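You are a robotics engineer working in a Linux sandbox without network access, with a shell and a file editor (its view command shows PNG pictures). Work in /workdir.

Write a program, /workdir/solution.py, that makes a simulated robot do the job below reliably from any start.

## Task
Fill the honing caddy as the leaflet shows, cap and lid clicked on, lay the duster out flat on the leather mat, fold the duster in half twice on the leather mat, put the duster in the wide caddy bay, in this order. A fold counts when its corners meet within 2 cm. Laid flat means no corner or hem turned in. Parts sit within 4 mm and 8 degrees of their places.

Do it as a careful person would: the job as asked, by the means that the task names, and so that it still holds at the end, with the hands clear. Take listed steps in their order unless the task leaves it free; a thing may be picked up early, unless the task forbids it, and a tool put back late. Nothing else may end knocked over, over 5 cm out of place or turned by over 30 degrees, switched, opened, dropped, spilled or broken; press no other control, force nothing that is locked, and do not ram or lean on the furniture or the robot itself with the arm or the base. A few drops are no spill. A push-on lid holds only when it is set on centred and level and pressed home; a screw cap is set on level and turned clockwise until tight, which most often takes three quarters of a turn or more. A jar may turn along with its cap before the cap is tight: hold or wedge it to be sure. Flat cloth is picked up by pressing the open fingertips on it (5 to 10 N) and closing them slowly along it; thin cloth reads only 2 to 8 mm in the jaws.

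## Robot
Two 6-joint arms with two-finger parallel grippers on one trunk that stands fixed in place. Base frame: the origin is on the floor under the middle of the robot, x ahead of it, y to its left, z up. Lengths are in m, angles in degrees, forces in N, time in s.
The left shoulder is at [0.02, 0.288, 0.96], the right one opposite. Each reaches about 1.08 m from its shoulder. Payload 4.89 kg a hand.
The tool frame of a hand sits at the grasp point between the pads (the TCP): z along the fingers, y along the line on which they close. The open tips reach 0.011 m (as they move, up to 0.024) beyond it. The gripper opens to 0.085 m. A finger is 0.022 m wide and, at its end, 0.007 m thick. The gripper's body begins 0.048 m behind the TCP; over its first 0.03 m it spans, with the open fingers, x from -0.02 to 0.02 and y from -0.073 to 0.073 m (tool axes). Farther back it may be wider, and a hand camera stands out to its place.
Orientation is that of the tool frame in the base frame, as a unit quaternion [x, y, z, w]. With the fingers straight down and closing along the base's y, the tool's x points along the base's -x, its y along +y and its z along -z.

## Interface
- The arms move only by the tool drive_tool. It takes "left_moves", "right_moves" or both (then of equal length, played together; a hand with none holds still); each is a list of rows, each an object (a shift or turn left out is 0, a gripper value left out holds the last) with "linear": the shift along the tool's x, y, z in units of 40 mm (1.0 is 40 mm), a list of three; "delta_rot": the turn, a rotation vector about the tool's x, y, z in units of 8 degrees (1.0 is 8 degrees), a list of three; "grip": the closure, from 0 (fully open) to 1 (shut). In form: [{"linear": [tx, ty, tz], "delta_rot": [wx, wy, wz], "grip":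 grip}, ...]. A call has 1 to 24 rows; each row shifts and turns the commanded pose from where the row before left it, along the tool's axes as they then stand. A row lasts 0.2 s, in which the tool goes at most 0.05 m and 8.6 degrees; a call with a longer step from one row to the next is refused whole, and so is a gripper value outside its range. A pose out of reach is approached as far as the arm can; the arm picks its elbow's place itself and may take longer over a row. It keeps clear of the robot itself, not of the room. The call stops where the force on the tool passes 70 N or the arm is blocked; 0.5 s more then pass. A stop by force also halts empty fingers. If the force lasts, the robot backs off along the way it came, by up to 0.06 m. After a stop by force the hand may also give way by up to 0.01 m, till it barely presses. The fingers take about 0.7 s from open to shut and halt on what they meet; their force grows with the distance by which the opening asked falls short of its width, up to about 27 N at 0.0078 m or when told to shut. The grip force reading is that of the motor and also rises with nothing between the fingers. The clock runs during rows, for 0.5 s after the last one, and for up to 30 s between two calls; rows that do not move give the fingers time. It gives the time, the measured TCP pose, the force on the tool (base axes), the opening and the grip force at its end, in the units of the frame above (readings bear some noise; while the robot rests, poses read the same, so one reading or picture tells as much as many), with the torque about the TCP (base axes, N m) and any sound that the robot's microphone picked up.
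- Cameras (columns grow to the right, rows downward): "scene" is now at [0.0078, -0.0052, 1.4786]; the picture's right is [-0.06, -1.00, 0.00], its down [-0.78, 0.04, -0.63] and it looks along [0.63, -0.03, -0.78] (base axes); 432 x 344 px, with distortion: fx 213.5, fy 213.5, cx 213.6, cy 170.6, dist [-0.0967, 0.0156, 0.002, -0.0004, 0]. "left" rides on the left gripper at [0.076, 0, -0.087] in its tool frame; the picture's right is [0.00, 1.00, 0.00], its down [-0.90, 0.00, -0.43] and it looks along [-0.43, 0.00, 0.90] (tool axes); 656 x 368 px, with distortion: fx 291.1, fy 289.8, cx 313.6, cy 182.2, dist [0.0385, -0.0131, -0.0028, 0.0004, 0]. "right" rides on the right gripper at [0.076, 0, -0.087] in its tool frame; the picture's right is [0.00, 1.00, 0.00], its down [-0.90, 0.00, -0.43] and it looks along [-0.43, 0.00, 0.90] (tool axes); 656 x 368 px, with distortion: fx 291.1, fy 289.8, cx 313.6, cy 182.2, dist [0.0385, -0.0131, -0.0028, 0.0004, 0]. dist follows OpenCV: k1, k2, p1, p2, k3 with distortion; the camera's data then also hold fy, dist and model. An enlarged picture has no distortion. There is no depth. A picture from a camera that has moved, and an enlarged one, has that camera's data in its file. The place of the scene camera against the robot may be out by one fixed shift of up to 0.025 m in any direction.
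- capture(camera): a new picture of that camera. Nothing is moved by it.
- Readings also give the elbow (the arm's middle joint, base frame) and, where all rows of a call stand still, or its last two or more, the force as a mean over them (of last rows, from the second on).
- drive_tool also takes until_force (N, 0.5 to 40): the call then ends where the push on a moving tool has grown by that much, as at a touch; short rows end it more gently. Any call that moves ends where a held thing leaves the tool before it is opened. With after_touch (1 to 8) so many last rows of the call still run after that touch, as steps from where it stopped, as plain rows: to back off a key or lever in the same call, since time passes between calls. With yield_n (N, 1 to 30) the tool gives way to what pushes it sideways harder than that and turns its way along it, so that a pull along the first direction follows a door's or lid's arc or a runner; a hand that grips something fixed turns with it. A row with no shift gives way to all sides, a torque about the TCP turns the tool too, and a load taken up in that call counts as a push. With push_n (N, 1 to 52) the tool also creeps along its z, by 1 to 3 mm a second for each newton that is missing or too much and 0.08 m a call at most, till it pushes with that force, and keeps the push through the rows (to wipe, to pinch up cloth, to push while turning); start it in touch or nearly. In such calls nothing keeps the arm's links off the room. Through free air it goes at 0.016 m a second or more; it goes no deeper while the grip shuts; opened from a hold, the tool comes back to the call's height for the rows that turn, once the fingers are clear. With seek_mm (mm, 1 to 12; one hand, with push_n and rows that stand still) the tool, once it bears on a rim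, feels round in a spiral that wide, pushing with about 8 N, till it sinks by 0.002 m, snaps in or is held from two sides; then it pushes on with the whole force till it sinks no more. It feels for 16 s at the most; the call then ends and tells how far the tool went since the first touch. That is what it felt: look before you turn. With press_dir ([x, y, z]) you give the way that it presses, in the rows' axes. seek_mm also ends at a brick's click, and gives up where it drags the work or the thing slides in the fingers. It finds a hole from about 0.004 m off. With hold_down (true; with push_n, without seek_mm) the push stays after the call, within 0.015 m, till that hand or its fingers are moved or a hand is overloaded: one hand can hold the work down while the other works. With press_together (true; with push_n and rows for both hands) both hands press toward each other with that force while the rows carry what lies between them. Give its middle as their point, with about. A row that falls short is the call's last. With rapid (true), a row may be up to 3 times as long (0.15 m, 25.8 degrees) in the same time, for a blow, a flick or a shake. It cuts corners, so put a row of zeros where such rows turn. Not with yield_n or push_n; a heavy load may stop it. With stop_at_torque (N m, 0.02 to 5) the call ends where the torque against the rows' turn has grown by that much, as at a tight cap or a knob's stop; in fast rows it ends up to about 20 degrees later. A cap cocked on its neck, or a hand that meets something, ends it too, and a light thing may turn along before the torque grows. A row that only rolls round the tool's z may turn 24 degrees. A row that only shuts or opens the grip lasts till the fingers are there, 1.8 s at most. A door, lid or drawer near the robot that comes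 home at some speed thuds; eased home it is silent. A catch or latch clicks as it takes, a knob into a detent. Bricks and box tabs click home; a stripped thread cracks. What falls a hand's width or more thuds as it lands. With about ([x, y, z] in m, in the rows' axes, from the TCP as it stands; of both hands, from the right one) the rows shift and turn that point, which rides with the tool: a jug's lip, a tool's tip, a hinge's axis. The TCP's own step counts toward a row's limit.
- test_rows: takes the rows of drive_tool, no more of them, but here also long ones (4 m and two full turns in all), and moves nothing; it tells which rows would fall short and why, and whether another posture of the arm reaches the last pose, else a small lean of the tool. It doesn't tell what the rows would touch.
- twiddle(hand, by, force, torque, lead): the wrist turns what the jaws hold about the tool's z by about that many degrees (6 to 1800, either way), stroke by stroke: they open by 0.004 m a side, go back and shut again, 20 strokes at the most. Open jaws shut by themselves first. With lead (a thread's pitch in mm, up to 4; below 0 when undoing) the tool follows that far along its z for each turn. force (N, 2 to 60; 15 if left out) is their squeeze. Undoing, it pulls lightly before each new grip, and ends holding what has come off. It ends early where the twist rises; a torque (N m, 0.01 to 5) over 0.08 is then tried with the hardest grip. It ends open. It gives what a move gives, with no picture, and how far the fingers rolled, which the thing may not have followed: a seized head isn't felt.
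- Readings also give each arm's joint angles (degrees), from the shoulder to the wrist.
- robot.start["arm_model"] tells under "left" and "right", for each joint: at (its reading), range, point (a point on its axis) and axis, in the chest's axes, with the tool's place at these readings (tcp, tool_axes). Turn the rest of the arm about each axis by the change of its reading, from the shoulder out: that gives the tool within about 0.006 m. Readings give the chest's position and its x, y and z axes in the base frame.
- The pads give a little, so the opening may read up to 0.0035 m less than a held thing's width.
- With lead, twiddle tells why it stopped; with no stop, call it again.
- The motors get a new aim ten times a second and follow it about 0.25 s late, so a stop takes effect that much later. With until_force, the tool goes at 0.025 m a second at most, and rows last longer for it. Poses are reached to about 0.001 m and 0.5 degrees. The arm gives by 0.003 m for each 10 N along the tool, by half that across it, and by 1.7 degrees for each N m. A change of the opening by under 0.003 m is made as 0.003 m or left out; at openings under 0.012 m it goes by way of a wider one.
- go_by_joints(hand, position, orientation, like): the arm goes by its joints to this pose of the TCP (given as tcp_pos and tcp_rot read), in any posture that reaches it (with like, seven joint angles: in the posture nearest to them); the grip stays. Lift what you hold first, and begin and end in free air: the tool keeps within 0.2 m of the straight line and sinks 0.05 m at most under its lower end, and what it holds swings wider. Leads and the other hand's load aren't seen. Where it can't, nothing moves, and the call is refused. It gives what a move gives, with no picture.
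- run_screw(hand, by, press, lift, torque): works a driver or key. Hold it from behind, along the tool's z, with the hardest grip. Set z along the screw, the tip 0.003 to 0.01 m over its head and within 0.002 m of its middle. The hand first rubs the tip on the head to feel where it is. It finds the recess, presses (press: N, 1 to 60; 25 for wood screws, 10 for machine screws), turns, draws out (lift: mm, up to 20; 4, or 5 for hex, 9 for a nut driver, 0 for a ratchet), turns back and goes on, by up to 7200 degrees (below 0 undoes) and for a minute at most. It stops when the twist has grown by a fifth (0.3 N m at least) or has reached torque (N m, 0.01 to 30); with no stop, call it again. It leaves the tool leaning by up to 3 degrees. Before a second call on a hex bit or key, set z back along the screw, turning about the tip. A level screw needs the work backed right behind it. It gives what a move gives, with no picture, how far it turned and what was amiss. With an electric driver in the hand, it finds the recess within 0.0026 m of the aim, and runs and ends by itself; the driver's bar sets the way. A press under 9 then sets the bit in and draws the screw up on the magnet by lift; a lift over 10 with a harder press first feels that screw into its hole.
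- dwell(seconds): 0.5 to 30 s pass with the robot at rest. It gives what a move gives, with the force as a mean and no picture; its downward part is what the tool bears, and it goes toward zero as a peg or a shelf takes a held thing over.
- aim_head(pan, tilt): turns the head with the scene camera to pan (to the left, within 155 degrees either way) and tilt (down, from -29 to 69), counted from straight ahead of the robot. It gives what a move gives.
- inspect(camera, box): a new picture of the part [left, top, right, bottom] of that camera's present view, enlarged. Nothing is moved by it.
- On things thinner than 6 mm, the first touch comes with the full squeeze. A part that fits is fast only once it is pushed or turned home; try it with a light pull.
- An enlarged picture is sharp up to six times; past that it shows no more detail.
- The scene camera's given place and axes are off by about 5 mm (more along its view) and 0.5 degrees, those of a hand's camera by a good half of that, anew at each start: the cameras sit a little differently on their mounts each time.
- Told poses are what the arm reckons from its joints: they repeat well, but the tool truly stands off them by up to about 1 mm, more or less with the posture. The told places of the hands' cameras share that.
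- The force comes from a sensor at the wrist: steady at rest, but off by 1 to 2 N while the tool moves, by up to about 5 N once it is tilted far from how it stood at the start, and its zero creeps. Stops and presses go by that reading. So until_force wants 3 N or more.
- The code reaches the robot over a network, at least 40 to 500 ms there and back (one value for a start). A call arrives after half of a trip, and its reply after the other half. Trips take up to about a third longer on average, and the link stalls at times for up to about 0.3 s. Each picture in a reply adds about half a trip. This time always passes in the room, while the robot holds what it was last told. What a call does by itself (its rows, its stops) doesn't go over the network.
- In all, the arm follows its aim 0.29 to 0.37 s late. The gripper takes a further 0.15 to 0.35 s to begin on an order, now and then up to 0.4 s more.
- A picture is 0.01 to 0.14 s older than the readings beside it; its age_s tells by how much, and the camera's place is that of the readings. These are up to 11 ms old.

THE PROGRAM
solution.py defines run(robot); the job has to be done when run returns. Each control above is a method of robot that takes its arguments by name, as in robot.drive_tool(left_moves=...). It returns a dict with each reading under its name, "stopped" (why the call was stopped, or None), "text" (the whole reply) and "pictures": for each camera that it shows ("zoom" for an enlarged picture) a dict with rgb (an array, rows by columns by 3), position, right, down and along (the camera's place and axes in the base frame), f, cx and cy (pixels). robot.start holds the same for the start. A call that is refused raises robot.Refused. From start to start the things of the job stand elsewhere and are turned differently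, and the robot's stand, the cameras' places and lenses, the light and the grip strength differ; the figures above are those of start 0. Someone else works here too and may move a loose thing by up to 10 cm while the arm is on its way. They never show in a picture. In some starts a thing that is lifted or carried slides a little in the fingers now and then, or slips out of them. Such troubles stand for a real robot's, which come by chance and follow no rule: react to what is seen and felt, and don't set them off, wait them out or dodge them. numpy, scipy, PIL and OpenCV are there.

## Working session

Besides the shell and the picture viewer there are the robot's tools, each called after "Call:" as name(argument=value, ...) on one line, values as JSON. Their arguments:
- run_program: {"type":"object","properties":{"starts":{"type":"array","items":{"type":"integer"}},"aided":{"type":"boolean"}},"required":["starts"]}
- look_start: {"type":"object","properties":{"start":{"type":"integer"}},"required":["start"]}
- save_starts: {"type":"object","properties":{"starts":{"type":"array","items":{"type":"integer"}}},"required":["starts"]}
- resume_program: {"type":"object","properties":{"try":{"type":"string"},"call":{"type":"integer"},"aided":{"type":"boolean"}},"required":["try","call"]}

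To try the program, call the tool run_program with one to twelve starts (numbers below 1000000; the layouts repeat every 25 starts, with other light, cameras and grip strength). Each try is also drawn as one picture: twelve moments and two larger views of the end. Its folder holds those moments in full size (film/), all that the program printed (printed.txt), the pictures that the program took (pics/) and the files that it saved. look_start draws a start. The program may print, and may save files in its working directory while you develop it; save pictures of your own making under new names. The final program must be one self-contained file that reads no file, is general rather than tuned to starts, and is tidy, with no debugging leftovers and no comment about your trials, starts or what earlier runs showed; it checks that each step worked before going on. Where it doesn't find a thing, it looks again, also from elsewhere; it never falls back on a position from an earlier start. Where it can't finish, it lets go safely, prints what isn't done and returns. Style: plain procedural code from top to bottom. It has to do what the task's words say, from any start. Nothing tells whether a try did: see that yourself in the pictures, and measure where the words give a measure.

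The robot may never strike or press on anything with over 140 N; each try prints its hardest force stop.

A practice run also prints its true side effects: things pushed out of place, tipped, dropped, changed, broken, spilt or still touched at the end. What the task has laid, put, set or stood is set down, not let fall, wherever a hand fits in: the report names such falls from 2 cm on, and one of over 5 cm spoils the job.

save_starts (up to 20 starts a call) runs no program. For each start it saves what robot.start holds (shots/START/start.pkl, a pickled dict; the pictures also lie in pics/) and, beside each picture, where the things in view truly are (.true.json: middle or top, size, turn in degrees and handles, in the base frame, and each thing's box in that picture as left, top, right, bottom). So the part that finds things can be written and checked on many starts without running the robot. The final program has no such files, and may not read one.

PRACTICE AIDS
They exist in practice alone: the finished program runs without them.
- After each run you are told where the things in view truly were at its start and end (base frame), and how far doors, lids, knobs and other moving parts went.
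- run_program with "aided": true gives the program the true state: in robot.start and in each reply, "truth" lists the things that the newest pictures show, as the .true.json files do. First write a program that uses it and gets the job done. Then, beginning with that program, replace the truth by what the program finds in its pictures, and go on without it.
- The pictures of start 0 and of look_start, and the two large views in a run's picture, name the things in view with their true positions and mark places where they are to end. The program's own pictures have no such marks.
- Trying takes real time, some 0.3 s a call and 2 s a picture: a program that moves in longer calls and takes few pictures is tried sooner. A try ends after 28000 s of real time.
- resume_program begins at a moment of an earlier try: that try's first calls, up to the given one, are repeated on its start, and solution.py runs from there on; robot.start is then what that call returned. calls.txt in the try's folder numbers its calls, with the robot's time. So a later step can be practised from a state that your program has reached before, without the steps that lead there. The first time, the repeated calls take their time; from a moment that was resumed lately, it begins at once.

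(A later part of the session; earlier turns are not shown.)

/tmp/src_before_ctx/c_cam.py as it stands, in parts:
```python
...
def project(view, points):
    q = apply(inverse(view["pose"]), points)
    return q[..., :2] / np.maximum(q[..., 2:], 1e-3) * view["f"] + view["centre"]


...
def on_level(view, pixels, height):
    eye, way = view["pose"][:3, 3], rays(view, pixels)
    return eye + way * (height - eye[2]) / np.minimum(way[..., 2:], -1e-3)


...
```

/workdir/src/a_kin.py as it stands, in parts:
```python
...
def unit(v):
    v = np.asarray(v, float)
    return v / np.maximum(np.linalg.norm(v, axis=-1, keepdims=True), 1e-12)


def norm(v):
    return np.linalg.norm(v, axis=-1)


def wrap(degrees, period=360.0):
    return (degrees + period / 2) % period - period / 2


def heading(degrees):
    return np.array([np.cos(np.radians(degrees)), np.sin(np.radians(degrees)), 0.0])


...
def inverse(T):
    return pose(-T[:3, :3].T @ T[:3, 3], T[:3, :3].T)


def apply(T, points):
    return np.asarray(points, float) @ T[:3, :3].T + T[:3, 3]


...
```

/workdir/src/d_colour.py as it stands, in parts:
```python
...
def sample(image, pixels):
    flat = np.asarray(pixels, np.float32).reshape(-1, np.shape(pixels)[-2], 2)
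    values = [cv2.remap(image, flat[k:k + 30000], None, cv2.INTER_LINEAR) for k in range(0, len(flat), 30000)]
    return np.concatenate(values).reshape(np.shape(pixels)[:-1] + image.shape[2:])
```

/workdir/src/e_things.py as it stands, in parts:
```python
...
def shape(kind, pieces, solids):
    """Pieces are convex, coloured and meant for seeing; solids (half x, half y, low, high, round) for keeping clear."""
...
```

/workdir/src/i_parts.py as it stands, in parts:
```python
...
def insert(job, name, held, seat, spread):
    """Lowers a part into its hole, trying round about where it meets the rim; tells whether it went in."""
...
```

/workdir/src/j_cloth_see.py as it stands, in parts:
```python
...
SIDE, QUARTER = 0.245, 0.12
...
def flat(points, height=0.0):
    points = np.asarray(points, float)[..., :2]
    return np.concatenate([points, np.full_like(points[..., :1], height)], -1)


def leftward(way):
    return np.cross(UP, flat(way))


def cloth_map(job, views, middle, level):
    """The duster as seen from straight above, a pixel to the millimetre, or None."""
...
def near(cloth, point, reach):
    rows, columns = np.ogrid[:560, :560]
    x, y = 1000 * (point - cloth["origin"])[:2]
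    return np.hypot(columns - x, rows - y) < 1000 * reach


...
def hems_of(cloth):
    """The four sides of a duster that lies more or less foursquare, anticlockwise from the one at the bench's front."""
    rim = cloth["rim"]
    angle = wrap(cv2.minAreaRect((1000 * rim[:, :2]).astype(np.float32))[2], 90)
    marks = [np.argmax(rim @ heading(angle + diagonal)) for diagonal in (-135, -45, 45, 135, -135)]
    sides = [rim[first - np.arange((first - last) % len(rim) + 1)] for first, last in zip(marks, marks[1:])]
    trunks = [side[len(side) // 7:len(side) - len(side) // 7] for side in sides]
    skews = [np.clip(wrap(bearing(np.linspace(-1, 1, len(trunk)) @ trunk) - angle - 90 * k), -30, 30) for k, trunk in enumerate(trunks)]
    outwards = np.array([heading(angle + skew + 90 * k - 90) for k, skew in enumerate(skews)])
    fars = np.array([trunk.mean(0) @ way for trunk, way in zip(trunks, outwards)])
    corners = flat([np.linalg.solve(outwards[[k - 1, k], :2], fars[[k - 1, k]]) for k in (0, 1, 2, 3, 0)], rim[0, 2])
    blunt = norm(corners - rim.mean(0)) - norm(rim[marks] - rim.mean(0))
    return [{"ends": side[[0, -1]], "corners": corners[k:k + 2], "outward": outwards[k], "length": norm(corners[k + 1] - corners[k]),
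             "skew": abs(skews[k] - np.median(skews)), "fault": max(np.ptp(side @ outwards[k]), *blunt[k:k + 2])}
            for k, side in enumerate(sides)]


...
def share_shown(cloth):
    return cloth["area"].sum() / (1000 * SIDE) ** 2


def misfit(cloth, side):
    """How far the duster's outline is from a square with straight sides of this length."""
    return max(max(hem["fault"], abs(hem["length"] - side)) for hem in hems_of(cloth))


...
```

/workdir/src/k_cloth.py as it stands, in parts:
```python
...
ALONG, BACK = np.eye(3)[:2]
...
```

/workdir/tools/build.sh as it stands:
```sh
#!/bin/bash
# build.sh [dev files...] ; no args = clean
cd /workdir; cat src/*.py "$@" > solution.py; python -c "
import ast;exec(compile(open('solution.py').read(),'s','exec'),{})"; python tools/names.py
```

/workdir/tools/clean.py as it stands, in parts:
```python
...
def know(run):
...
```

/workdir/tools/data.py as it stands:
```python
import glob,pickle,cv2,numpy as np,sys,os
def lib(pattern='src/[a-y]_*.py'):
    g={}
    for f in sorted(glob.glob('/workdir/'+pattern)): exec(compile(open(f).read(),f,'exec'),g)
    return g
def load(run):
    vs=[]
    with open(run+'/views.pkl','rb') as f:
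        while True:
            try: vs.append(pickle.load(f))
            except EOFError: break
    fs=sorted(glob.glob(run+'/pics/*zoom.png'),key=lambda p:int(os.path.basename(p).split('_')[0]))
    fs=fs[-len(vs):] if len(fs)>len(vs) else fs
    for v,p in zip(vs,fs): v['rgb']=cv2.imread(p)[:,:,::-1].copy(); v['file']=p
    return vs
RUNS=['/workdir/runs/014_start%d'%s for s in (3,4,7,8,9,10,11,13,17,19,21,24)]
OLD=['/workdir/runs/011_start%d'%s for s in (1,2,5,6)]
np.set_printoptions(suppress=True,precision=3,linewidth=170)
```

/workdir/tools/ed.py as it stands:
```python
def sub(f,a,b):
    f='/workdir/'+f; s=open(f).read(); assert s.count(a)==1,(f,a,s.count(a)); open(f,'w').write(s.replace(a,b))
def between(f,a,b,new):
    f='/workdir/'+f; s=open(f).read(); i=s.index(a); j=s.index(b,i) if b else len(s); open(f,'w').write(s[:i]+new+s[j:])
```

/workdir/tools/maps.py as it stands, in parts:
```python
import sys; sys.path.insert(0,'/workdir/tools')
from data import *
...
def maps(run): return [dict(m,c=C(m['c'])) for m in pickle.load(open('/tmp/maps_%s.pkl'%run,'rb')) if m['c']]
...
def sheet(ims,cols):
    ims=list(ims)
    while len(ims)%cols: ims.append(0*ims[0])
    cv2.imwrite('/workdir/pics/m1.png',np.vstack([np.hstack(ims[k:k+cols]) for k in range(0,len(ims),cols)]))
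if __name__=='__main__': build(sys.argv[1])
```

View /workdir/pics/m1.png

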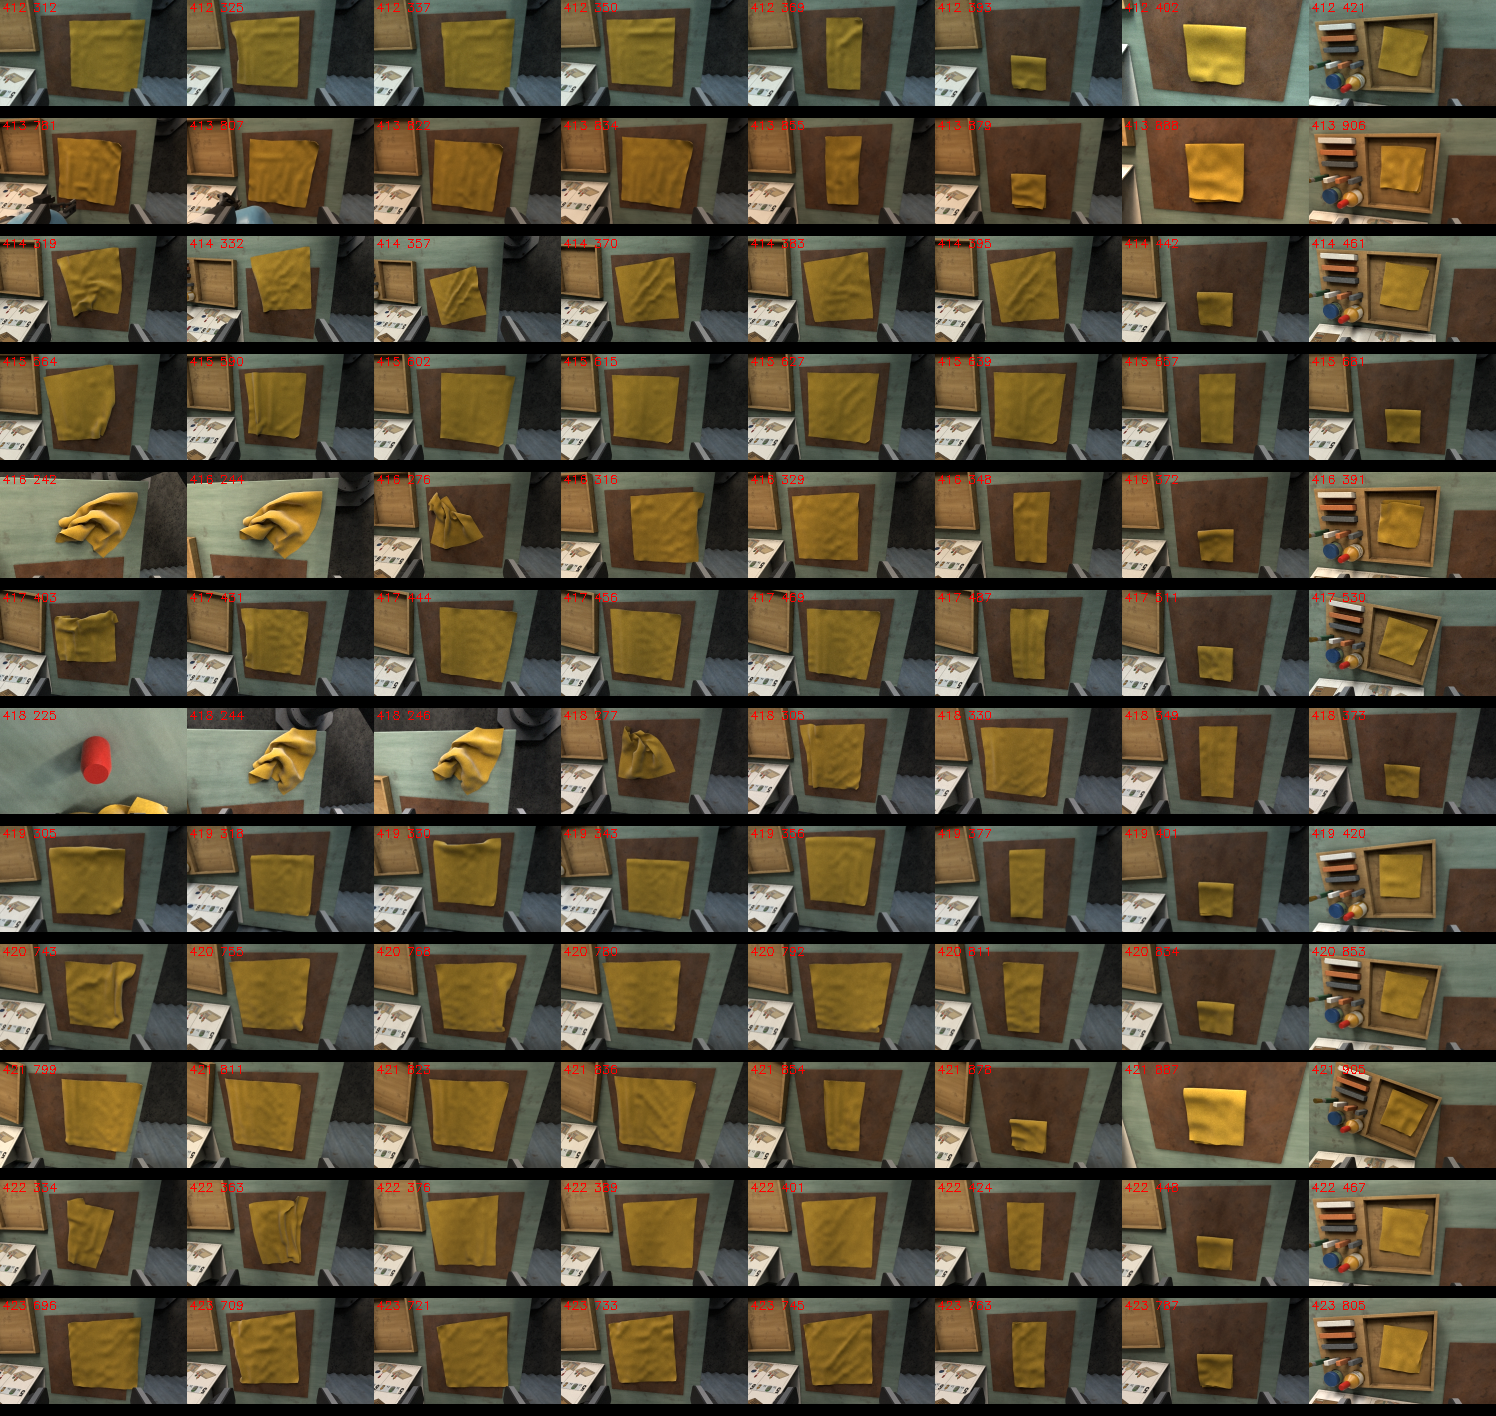

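```bash
cd /workdir && export OMP_NUM_THREADS=1; cat > tools/cmaps.py <<'EOF'
# cmaps.py RUN: cloth maps of a clean run -> /tmp/maps_RUN.pkl
import sys,pickle,os,io,contextlib
exec(open('/workdir/tools/clean.py').read())
out=[]
for d in sorted(glob.glob('/workdir/runs/%s_*'%sys.argv[1])):
    run=os.path.basename(d)
    with contextlib.redirect_stdout(io.StringIO()): job,V=know(run)
    B=job['bench']; k=30; V=[dict(v,q=apply(inverse(B),v['pose'][:3,3]),at=apply(inverse(B),on_level(v,np.array(v['rgb'].shape[1::-1])/2,B[2,3]))) for v in V]
    while k<len(V)-1:
        a,b=V[k],V[k+1]
        if b['n']-a['n']<=3 and min(a['q'][2],b['q'][2])>.2 and norm(a['at']-b['at'])<.12:
            mid=(a['at']+b['at'])/2; c=cloth_map(job,[a,b],mid,.003)
            if c:
                s=share_shown(c); level=.013 if c['rim'].mean(0)[0]>.18 else .008 if s<.3 else .005 if s<.55 else .003
                if level>.003: c=cloth_map(job,[a,b],mid,level)
            if c:
                c['shade']=c['shade'].astype(np.float32); c['creases']=c['creases'].astype(np.float32)
                vs=[{q:(v[q].astype(np.uint8) if q=='rgb' else v[q]) for q in ('rgb','f','centre','pose')} for v in (a,b)]
                out.append(dict(start=int(run.split('start')[1]),n=b['n'],act='',own=np.zeros((0,3)),c=c,ok=False,views=vs,job={'bench':B,'things':job['things'],'open side':BACK}))
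            k+=1
        k+=1
pickle.dump(out,open('/tmp/maps_%s.pkl'%sys.argv[1],'wb'))
EOF
cat > tools/flats.py <<'EOF'
# flats.py RUN: the four corners of the last flat state of each start
import sys; sys.path.insert(0,'/workdir/tools')
from maps import *
def crop(m,p,vi=0,R=.025,px=180):
    v=m['views'][vi]; g=np.linspace(-R,R,px); grid=p+flat(np.dstack(np.meshgrid(g,-g)))
    im=sample(v['rgb'].astype(np.float32),project(v,apply(m['job']['bench'],grid)))
    return np.ascontiguousarray(np.clip((im/np.percentile(im[...,0],92))**1.4*215,0,255).astype(np.uint8)[:,:,::-1])
if __name__=='__main__':
    M=maps(sys.argv[1]); ims=[]
    for s in sorted({m['start'] for m in M}):
        F=[m for m in M if m['start']==s and share_shown(m['c'])>.9]
        if not F: continue
        m=F[-1]; c=m['c']; mid=c['rim'].mean(0)
        for h in hems_of(c):
            im=crop(m,h['corners'][0]+.014*unit(mid-h['corners'][0]))
            cv2.putText(im,'%d #%d b%.1f f%.1f'%(s,m['n'],1000*(norm(h['corners'][0]-mid)-norm(h['ends'][0]-mid)),1000*h['fault']),(2,12),0,.42,(255,255,255),1); ims.append(im)
    sheet(ims,8)
EOF
time python tools/cmaps.py 069 && python tools/flats.py 069
```

```text
real	1m57.557s
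user	1m54.607s
sys	0m5.201s
```

View /workdir/pics/m1.png

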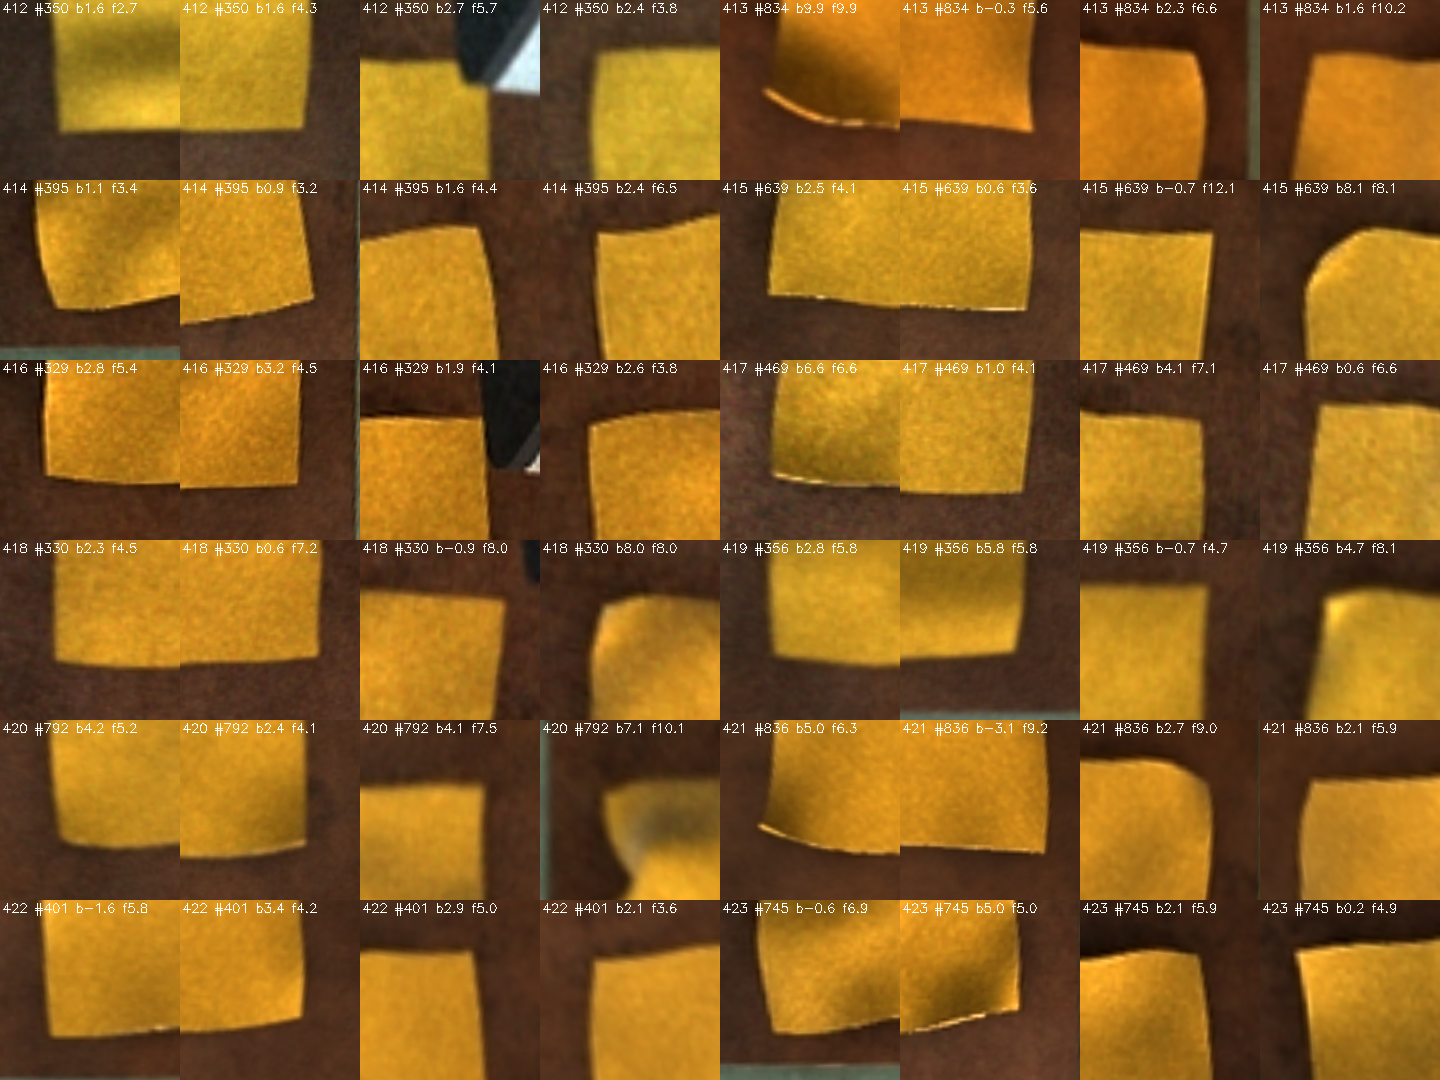

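```bash
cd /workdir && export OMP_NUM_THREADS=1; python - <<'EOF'
import sys; sys.path.insert(0,'tools')
from flats import *
M=maps('069'); ims=[]
for s,k in ((415,3),(418,3),(421,2),(420,3),(413,0),(419,3)):
    F=[m for m in M if m['start']==s and share_shown(m['c'])>.75][-4:]
    row=[]
    for m in F:
        c=m['c']; mid=c['rim'].mean(0); h=hems_of(c)[k]
        for vi in (0,1):
            im=crop(m,h['corners'][0]+.016*unit(mid-h['corners'][0]),vi,.03)
            cv2.putText(im,'%d #%d v%d b%.1f'%(s,m['n'],vi,1000*(norm(h['corners'][0]-mid)-norm(h['ends'][0]-mid))),(2,12),0,.42,(255,255,255),1); row.append(im)
    ims+=[0*row[0]]*(8-len(row))+row
sheet(ims,8)
EOF
```

```text
(no output)
```

View /workdir/pics/m1.png

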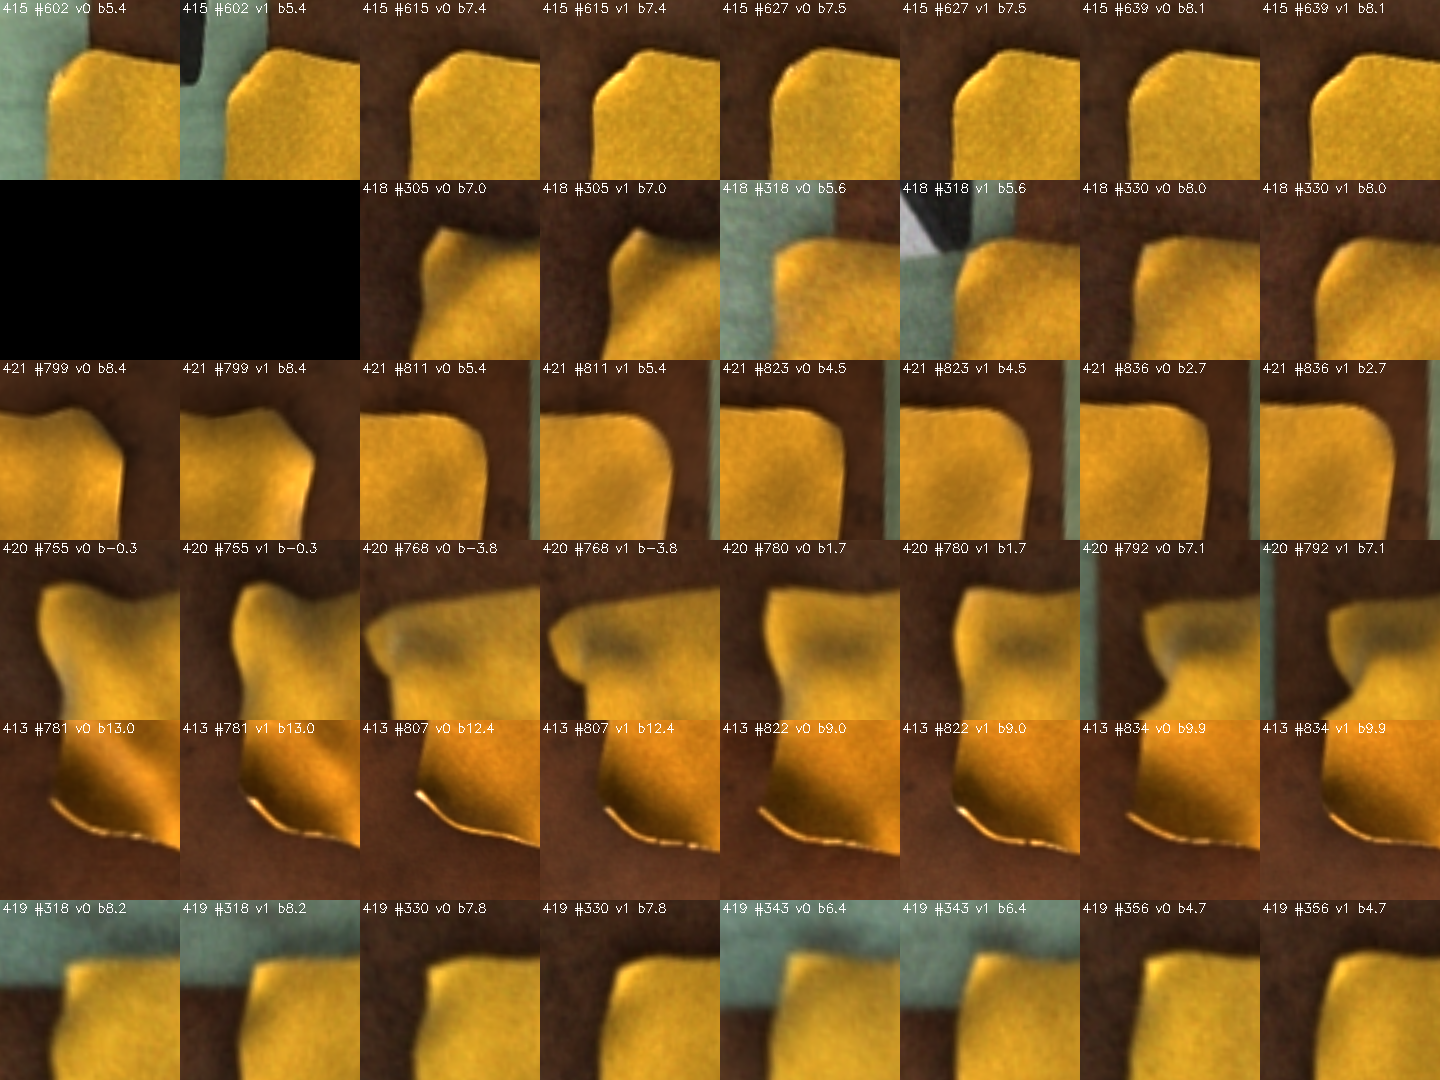

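```bash
cd /workdir && export OMP_NUM_THREADS=1; cat > dev/t_tip.py <<'EOF'
import sys; sys.path.insert(0,'tools')
from maps import *
def tip_cut(cloth,hem):
    rim=cloth['rim']; k=np.argmin(norm(rim-hem['ends'][0]))
    sides=[rim[(k+way*np.arange(14,45))%len(rim)] for way in (-1,1)]
    normals=np.array([leftward(unit(np.linspace(-1,1,len(s))@s))[:2] for s in sides])
    fars=[s.mean(0)[:2]@n for s,n in zip(sides,normals)]
    p=np.linalg.lstsq(normals,fars,rcond=None)[0]
    return norm(rim[:,:2]-p).min()
def sharp(cloth,hem,reach=7):
    rim=cloth['rim']; k=np.argmin(norm(rim-hem['ends'][0]))+np.arange(-15,16); n=len(rim)
    a,b=unit(rim[(k-reach)%n]-rim[k%n]),unit(rim[(k+reach)%n]-rim[k%n])
    return np.degrees(np.arccos((a*b).sum(1))).min()
rows=[]
for r in ('063','064','069'):
    M=maps(r)
    for i,m in enumerate(M):
        c=m['c']
        if share_shown(c)<.93 or misfit(c,SIDE+.003)>.02: continue
        mid=c['rim'].mean(0); last=i+1<len(M) and share_shown(M[i+1]['c'])<.6 and misfit(c,SIDE+.003)<.0125
        for k,h in enumerate(hems_of(c)):
            own=m['own'][np.argmin(norm(m['own']-h['corners'][0]))] if len(m['own']) else np.full(3,np.nan)
            out=unit(h['corners'][0]-mid)
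            rows.append((m['start'],m['n'],k,last,1000*(h['ends'][0]-own)@out,1000*own[2],1000*(norm(h['corners'][0]-mid)-norm(h['ends'][0]-mid)),1000*tip_cut(c,h),sharp(c,h),sharp(c,h,12),c['raised'][near(c,h['ends'][0],.025)].sum()))
    del M
pickle.dump(rows,open('/tmp/tips.pkl','wb'))
A=np.array(rows,float); T=A[~np.isnan(A[:,4])]
good=T[(T[:,4]<3)&(T[:,5]<8)]
print(len(T),'labelled; good',len(good),'percentiles 50 95 99 100 of b, cut, ang7, ang12'); print(np.percentile(good[:,6:10],[50,95,99,100],axis=0).round(1))
print('start n k last inside z | b cut ang7 ang12 raised')
for a in A:
    if (a[4]>=4 or a[8]>112 or a[7]>5.5) and (a[0]<400 or a[3] or a[0] in(415,418)): print(' '.join('%5.0f'%x for x in a))
EOF
python dev/t_tip.py | head -90
```

```text
316 labelled; good 277 percentiles 50 95 99 100 of b, cut, ang7, ang12
[[  2.4   2.9 116.9 107.7]
 [  6.8   6.4 137.8 125.6]
 [  9.9   8.6 148.3 139.3]
 [ 12.9   9.9 154.  141. ]]
start n k last inside z | b cut ang7 ang12 raised
  172   324     1     0    -0     4     6     2   115   111    41
  172   324     2     0    -2     4     3     1   118    97    81
  172   324     3     0    -5     1     5     0   114   104    15
  172   336     1     1    -1     4     3     3   120   112    31
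  172   336     2     1    -0     5     3     3   135   114    16
  172   336     3     1    -1     4     3     3   117   112    30
  173   343     1     0    -0     4    10     6   148   141    96
  173   343     2     0    -1     4    -0     2   118   106    47
  173   343     3     0    -7     1     4     2   117   111    39
  173   352     1     0     9     4    11     9   130   128    59
  173   352     2     0    -2     4     0     2   118   103    59
  173   352     3     0    -6     1     5     3   125   116    24
  173   364     1     0    -1     4     7     6   145   131    70
  173   364     3     0    -6     1     5     4   128   112    43
  173   376     0     0    -2     6     2     4   123   110    22
  173   376     1     0     9     4    10    10   131   128    54
  173   376     2     0    -1     4     0     3   119   107    23
  173   376     3     0    -2     4     1     3   114   112    27
  173   388     0     0    -1     5     2     4   116   111    30
  173   388     1     0     0     4     7     5   146   131    67
  173   388     2     0    -2     3     0     4   114   113    33
  173   388     3     0    -8     1     4     2   132   113    47
  173   400     0     0    -1     7     2     3   118   109    44
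  173   400     1     0     9     4    11     8   131   125    63
  173   400     3     0    -3     4     2     3   123   111    34
  173   409     1     0     9     4    11     8   126   126    79
  173   409     3     0    -3     4     2     2   127   110    39
  173   421     1     0     0     4     7     6   145   132    63
  173   421     2     0    -2     4     1     1   114   103    39
  173   421     3     0    -7     1     5     2   120   112    51
  173   433     1     0     0     4     8     9   145   140    48
  173   433     2     0    -1     4     2     4   119   118    42
  173   433     3     0    -6     1     4     3   114   111    57
  173   445     0     0    -1     4     2     3   117   105    28
  173   445     1     0     8     4    10    10   135   130    75
  173   445     2     0    -1     4     2     4   120   111    47
  173   445     3     0    -3     4     2     3   121   115    42
  175   297     2     0    -1     4     4     2   118   112    42
  175   297     3     0    10     3    10    13   143   133   106
  175   306     1     0    -2     5     0     3   113   106    26
  175   306     2     0    -1     4     5     3   120   110    33
  175   306     3     0    10     3    11    12   135   128    92
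  175   318     3     0    -0     4     5     7   142   128    84
  175   330     3     0     7     4     3     6    85    96    81
  175   342     1     0    -2     5     1     3   114   104    12
  175   342     3     0    -1     4     3     8   139   125    58
  175   354     0     1    -0    10     1     1   113   103    29
  175   354     3     1    -1     4     5     7   136   123    64
  178   307     0     0    -1     3     4     4   119   112    10
  178   307     2     0    -1     3     1     5   117   113    28
  178   307     3     0    -2     3     6    10   154   141    82
  178   319     0     0    -1     3     6     4   120   115    34
  178   319     2     0    -1     5     3     4   122   115    83
  178   319     3     0    12     3     8    11   135   128    49
  178   329     0     0    -1     3     6     4   127   115    13
  178   329     2     0    -0     5     2     3   114   106    70
  178   329     3     0    11     3     9    10   131   127    36
  178   341     0     0    -2     0     6     5   126   116    26
  178   341     2     0    -0     4     3     4   126   119    39
  178   341     3     0    -1     3     4    10   149   139    54
  178   353     0     1    -1     3     5     2   125   113    39
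  178   353     1     1    -2     3     3     2   112   105    19
  178   353     2     1    -1     3     3     5   126   112    43
  178   353     3     1    -1     3     4     8   140   130    64
  179   340     0     1    -2     4     4     4   127   117    23
  179   340     2     1    -0     6    -1     3   118   103    38
  179   340     3     1    -3     4     3     4   117   106    54
  180   303     1     1    -2     4     4     5   125   115    69
  180   303     2     1    -0     4     5     5   125   118    26
  180   303     3     1    -0     4     2     3   120   107    41
  181   325     0     0    -3     1     1     5   127   113    35
  181   325     3     0    -1     1     6     5   136   122     9
  181   337     0     1    -1     4     0     5   122   115    20
  181   337     2     1    -2     4    -1     3   114   104    36
  181   337     3     1     0     4     5     6   134   118    56
  182   356     0     0    -1     5     4     5   128   118    36
  182   356     3     0     8     3    13     3   129   123   183
  182   368     0     0    -4     1     5     4   125   113    31
  182   380     0     1    -1     5     5     5   127   119    32
  182   380     3     1    -1     3     5     2   116   109    43
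  184   314     0     1    -1     3     1     3   112   105    14
  184   314     2     1     1     5     2     2   115   102    30
  185   399     0     0     0     3     8     3   118   103    43
  185   399     2     0     1     5     1     1   121   103    55
Traceback (most recent call last):
  File "/workdir/dev/t_tip.py", line 32, in <module>
    if (a[4]>=4 or a[8]>112 or a[7]>5.5) and (a[0]<400 or a[3] or a[0] in(415,418)): print(' '.join('%5.0f'%x for x in a))
                                                                                     ~~~~~^^^^^^^^^^^^^^^^^^^^^^^^^^^^^^^^
BrokenPipeError: [Errno 32] Broken pipe
```

```bash
cd /workdir && export OMP_NUM_THREADS=1; cat > dev/t_tip2.py <<'EOF'
import sys; sys.path.insert(0,'tools')
from maps import *
A=np.array(pickle.load(open('/tmp/tips.pkl','rb')),float)
sel=[a for a in A if a[0]<400 and (a[4]>=4 or (a[7]>5.5 and a[9]>123))]
sel.sort(key=lambda a:-a[4])
sel+=[a for a in A if a[0]>400 and a[3] and (a[7]>5 or a[9]>123)]
print(len(sel)); T={}
for r in ('063','064','069'):
    for m in maps(r):
        for i,a in enumerate(sel):
            if (a[0],a[1])==(m['start'],m['n']):
                c=m['c']; k=int(a[2]); h=hems_of(c)[k]; out=unit(h['corners'][0]-c['rim'].mean(0)); p=h['corners'][0]-.016*out
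                g=np.linspace(-.022,.022,104); X,Y=np.meshgrid(g,-g); grid=p+X[...,None]*leftward(-out)+Y[...,None]*out
                ims=[np.exp(sample(s,1000*(grid-c['origin'])[...,:2])) for s in c['shade']]
                im=np.hstack([np.clip((x/np.percentile(x,85))**1.5*190,0,255) for x in ims]).astype(np.uint8); im=cv2.cvtColor(im,cv2.COLOR_GRAY2BGR)
                cv2.putText(im,'%d #%d k%d in%.0f z%.0f c%.0f%s'%(a[0],a[1],k,a[4],a[5],a[7],' LAST'*int(a[3])),(2,10),0,.36,(0,255,255),1); im[:,-1]=255; T[i]=im
sheet([T[i] for i in sorted(T)],7)
L=A[(A[:,3]==1)&(A[:,0]<400)]; print('accepted flats',len(L)//4,'max inside',L[:,4].max().round(1),'z',np.sort(L[:,5])[-5:].round())
EOF
python dev/t_tip2.py
```

```text
54
accepted flats 20 max inside 8.2 z [10. 10. 11. 11. 21.]
```

View /workdir/pics/m1.png

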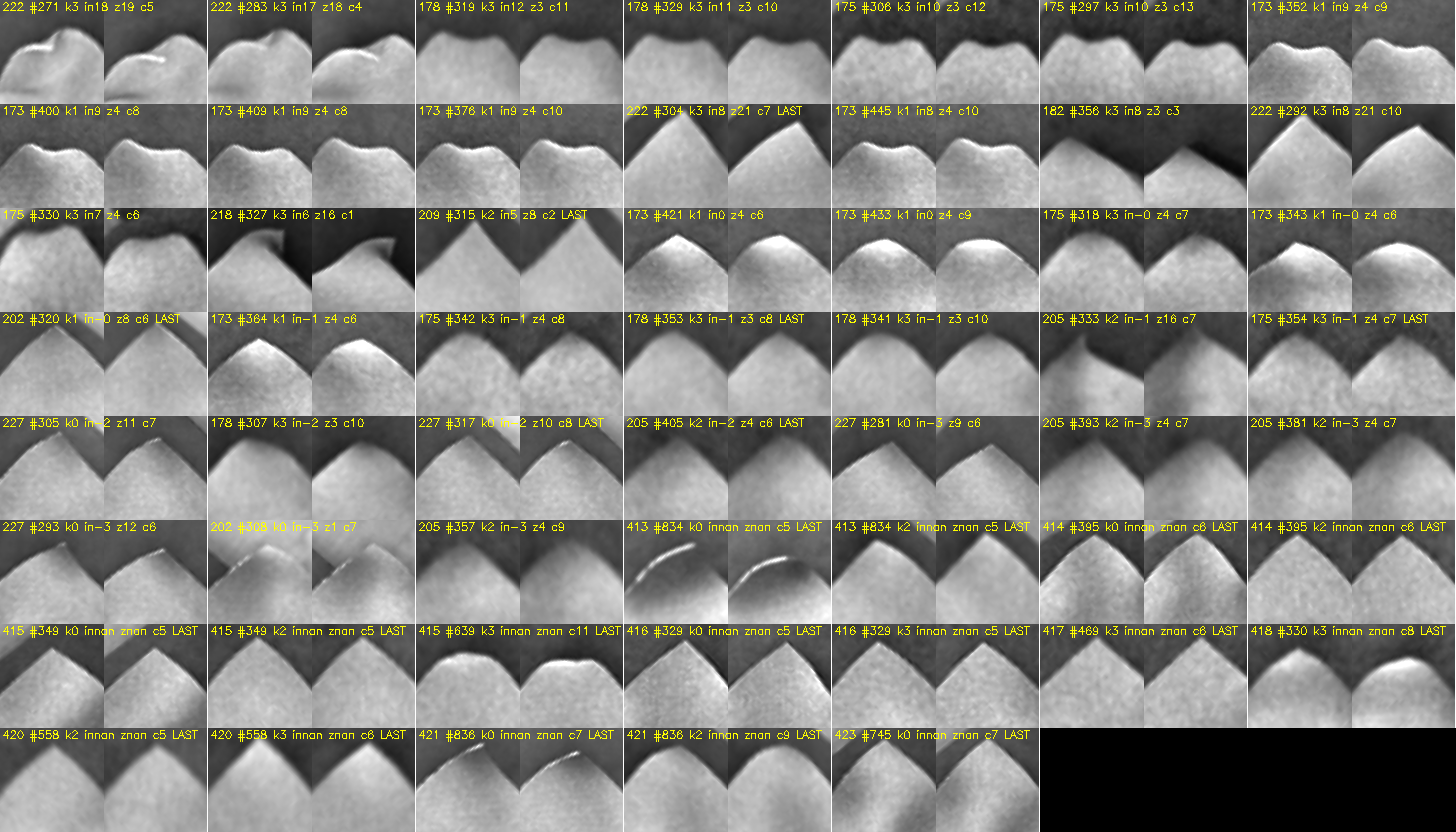

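```bash
cd /workdir && export OMP_NUM_THREADS=1; cat > dev/t_tip3.py <<'EOF'
import sys; sys.path.insert(0,'tools')
from maps import *
def width(rim,way,d):
    h=rim@way; return 1000*np.ptp(rim[h>h.max()-d]@leftward(way))
def chord(rim,k,way):
    # straightest 12 mm stretch near the tip that faces outward: its bulge
    n=len(rim); i=k+np.arange(-12,13); a,b,m=rim[(i-7)%n],rim[(i+7)%n],rim[i%n]
    nrm=leftward(unit(b-a)); nrm*=np.sign(nrm@way)[:,None]; bulge=((m-(a+b)/2)*nrm).sum(1)
    ok=nrm@way>.94
    return 1000*bulge[ok].min() if ok.any() else 9
rows=[]; acts={}
for r in ('063','064','069'):
    M=maps(r)
    for i,m in enumerate(M):
        c=m['c']
        if share_shown(c)<.93 or misfit(c,SIDE+.003)>.02: continue
        H=hems_of(c); rim=c['rim']; mid=rim.mean(0); acts[m['start'],m['n']]=m['act']
        angle=wrap(cv2.minAreaRect((1000*rim[:,:2]).astype(np.float32))[2],90)
        for k,h in enumerate(H):
            own=m['own'][np.argmin(norm(m['own']-h['corners'][0]))] if len(m['own']) else np.full(3,np.nan)
            way=heading(angle-135+90*k); j=np.argmin(norm(rim-h['ends'][0]))
            rows.append((m['start'],m['n'],k,1000*(h['ends'][0]-own)@way,1000*own[2],width(rim,way,.002),width(rim,way,.003),width(rim,way,.004),chord(rim,j,way),1000*misfit(c,SIDE+.003)))
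    del M
A=np.array(rows,float); pickle.dump((A,acts),open('/tmp/tips3.pkl','wb'))
good=A[A[:,3]<3]; print(len(good),'good: w2 w3 w4 bulge at 0,1,50,99,100 %'); print(np.percentile(good[:,5:9],[0,1,50,99,100],axis=0).round(1))
print('start n k inside z w2 w3 w4 bulge misfit act')
for a in A:
    if a[3]>=6 or a[6]>17 or a[8]<1 or (a[0],a[2]) in ((173,1),(175,3),(178,3)): print('%d %d %d %4.0f %4.0f | %4.1f %4.1f %4.1f %4.1f | %4.1f'%tuple(a),acts[a[0],a[1]])
EOF
python dev/t_tip3.py | head -70
```

```text
297 good: w2 w3 w4 bulge at 0,1,50,99,100 %
[[ 3.8  6.3  8.3 -1.9]
 [ 4.9  6.9  9.   0.5]
 [ 7.2  9.5 11.8  2.3]
 [15.4 18.8 21.   3.5]
 [18.4 21.  24.4  3.8]]
start n k inside z w2 w3 w4 bulge misfit act
173 343 1   -0    4 | 16.3 19.5 21.1  0.6 | 10.6 D+v97
173 352 1    9    4 | 10.1 25.8 29.0 -1.1 | 15.4 D+v97
173 364 1   -1    4 | 13.4 16.9 20.1  1.0 |  8.0 D-u70
173 364 3   -6    1 |  9.3 11.6 13.7  0.2 |  8.0 D-u70
173 376 1    9    4 | 24.1 27.4 30.0 -1.3 | 14.6 D-v49
173 388 1    0    4 | 13.5 17.0 20.0  1.0 |  8.2 D+v43
173 400 1    9    4 | 10.3 27.4 29.9 -1.1 | 15.7 D-v58
173 409 1    9    4 | 24.1 28.6 31.0 -1.0 | 17.1 D-v58
173 421 1    0    4 | 13.3 16.5 18.8  1.5 |  7.5 D+v48
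173 433 1    0    4 | 18.4 21.0 23.3  0.5 | 10.3 D+u9
173 445 1    8    4 | 23.7 26.2 29.4 -1.4 | 13.0 D-v50
175 297 3   10    3 | 27.9 31.2 33.5 -1.3 | 14.7 D-u39
175 306 3   10    3 | 29.7 31.5 32.8 -1.5 | 15.3 D-u39
175 318 3   -0    4 | 11.3 15.8 18.3  0.8 |  5.2 D+u36
175 330 3    6    4 | 28.9 31.7 32.8 -1.4 | 17.8 DS297:6
175 342 3   -1    4 | 11.4 15.7 17.1  1.3 |  5.4 D-v52
175 354 3   -1    4 | 10.3 13.6 16.0  1.1 |  6.0 D+v48
178 307 3   -2    3 | 15.4 20.8 24.4  0.5 |  6.6 D+u54
178 319 3   11    3 | 28.3 31.6 32.7 -0.7 | 16.0 D-u45
178 329 3   11    3 | 24.9 28.6 31.6 -0.8 | 15.7 D-u45
178 341 3   -1    3 | 15.5 18.8 21.0  0.9 |  8.0 D-v60
178 353 3   -1    3 | 12.3 14.8 17.2  1.4 |  6.1 D+v54
182 356 3    8    3 | 10.3 13.6 15.7  0.7 | 14.5 D+u69
205 321 2   -2   21 | 12.1 17.6 21.0 -0.0 | 16.6 D-u116
205 333 2   -1   16 | 12.2 16.6 20.2  0.5 | 10.7 D-v60
205 345 2   -0    4 | 12.3 15.8 17.5  0.6 |  8.7 D+u107
205 357 2   -3    4 | 14.3 17.9 20.2  0.9 |  6.3 D+v70
215 302 2   -1    4 | 11.3 15.6 18.0  0.7 | 16.2 D-v60
218 327 3    6   16 | 10.7 12.5 14.2  1.0 | 13.4 D+u78
218 339 3   -1    4 |  5.0  7.7  9.0 -1.9 | 14.4 DS289:9
222 271 3   18   19 |  9.3 12.7 14.1  1.9 | 18.8 D+v60
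222 283 3   17   18 |  7.3 10.4 11.7 -1.9 | 17.9 D-v8
222 292 3    8   21 | 13.9 16.4 19.7 -0.6 | 13.3 D-v8
222 304 3    8   21 | 10.3 13.8 15.3  1.6 |  7.5 D-u44
227 281 0   -3    9 | 10.2 13.7 17.2  0.6 |  8.7 D+u65
413 781 0  nan  nan | 18.2 21.8 25.0 -0.6 | 13.0 
413 807 0  nan  nan | 20.3 22.9 26.1  0.3 | 15.8 
413 822 0  nan  nan | 17.2 21.7 25.0 -0.3 | 12.8 
413 822 2  nan  nan |  9.1 12.8 15.3  0.8 | 12.8 
413 834 0  nan  nan | 13.4 17.0 20.3  0.6 | 11.1 
413 834 2  nan  nan |  9.0 11.5 13.9  0.6 | 11.1 
415 524 2  nan  nan |  9.1 13.5 17.0  0.5 | 14.6 
415 524 3  nan  nan | 23.4 28.0 29.6 -0.0 | 14.6 
415 602 3  nan  nan | 18.4 22.7 25.1  0.0 |  9.6 
415 615 3  nan  nan | 23.1 26.7 28.9 -0.3 | 11.4 
415 627 3  nan  nan | 24.3 26.8 29.9  0.1 | 12.6 
415 639 3  nan  nan | 23.0 25.4 28.9 -0.3 | 12.1 
418 330 3  nan  nan | 15.4 20.0 22.5  0.7 |  8.0 
421 475 2  nan  nan |  9.3 12.4 14.7  0.8 | 13.6 
421 500 2  nan  nan |  9.9 11.9 14.8  0.7 | 17.0 
421 510 2  nan  nan | 11.4 15.3 20.8 -0.1 | 17.3 
421 522 2  nan  nan |  9.0 12.2 22.6 -0.9 | 16.5 
421 535 2  nan  nan | 18.6 25.1 28.6  0.2 | 18.5 
421 547 2  nan  nan |  7.7  9.6 12.5 -0.0 | 20.0 
421 559 2  nan  nan | 16.4 20.9 23.3  0.3 | 18.0 
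421 559 3  nan  nan | 15.5 18.1 20.9  1.2 | 18.0 
421 747 0  nan  nan |  9.3 13.7 17.2  0.7 | 17.0 
421 760 0  nan  nan |  9.2 13.6 18.3  0.9 | 13.7 
421 799 2  nan  nan | 23.4 25.6 27.7 -0.2 | 11.4 
421 811 0  nan  nan |  8.3 12.8 17.4  0.6 |  9.3 
421 811 2  nan  nan | 14.2 18.7 20.4  0.8 |  9.3 
421 823 2  nan  nan | 14.4 17.9 21.2  1.0 | 11.6 
421 836 2  nan  nan | 16.6 20.8 22.3  1.0 | 10.8 
```

```bash
cd /workdir && export OMP_NUM_THREADS=1; python - <<'EOF'
exec(open('tools/ed.py').read())
sub('src/j_cloth_see.py','''    marks = [np.argmax(rim @ heading(angle + diagonal)) for diagonal in (-135, -45, 45, 135, -135)]
''','''    diagonals = [heading(angle + diagonal) for diagonal in (-135, -45, 45, 135, -135)]
    marks = [np.argmax(rim @ way) for way in diagonals]
''')
sub('src/j_cloth_see.py','''    blunt = norm(corners - rim.mean(0)) - norm(rim[marks] - rim.mean(0))
''','''    # A tip that is turned in leaves its corner short and broad.
    broad = [np.ptp(rim[rim @ way > np.max(rim @ way) - 0.004] @ leftward(way)) / 2 - 0.002 for way in diagonals]
    blunt = np.maximum(norm(corners - rim.mean(0)) - norm(rim[marks] - rim.mean(0)), broad)
''')
EOF
tools/build.sh; cat > dev/t_same.py <<'EOF'
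import sys; sys.path.insert(0,'tools')
from maps import maps
import numpy as np
O,N={},{}; exec(open('dev/solution_069.keep').read(),O); exec(open('solution.py').read(),N); n=0; ok=0
for r in ('063','064','065','068','069'):
    for m in maps(r):
        job=dict(m['job'],pulls=[-1]*9); job.setdefault('open side',O['BACK']); n+=1
        for f in ('is_flat','is_halved','is_quartered'):
            a,b=O[f](job,m['c']),N[f](job,m['c']); ok+=a
            if a!=b: print(r,m['start'],m['n'],f,a,'->',b,[round(1000*h['fault'],1) for h in N['hems_of'](m['c'])])
        if m['start']==415 and m['n'] in (627,639): print(m['n'],[round(1000*h['fault'],1) for h in N['hems_of'](m['c'])])
print(n,'maps',ok,'passes')
EOF
python dev/t_same.py
```

```text
undefined [] unused ['run']
069 415 615 is_flat True -> False [np.float64(4.3), np.float64(6.1), np.float64(12.5), np.float64(12.5)]
627 [np.float64(4.3), np.float64(4.3), np.float64(12.9), np.float64(12.9)]
639 [np.float64(4.1), np.float64(3.6), np.float64(12.4), np.float64(12.4)]
525 maps 156 passes
```

```bash
cd /workdir && cp solution.py dev/solution_070.keep; awk 'length>140' solution.py | wc -l; grep -n -i "truth\|pickle\|open(\|print(" solution.py; sed -n 1,14p solution.py; df -h /workdir /tmp | tail -2
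```

```text
0
2090:        print("Not done: anything, as the caddy and the mat weren't found.")
2095:    print("Not done: " + ", ".join(undone) + "." if undone else "Done.")
"""Fills the honing caddy, then lays the duster flat on the mat, folds it twice and puts it in the wide bay."""
import functools
import itertools

import cv2
import numpy as np
from scipy import ndimage, spatial
from scipy.spatial.transform import Rotation

UP = np.array([0.0, 0.0, 1.0])
MIRROR = np.diag([1.0, -1.0, 1.0, 1.0])


# ---------------------------------------------------------------- geometry
/dev/vda        252G   15G   67G  18% /
/dev/vda        252G   15G   67G  18% /
```

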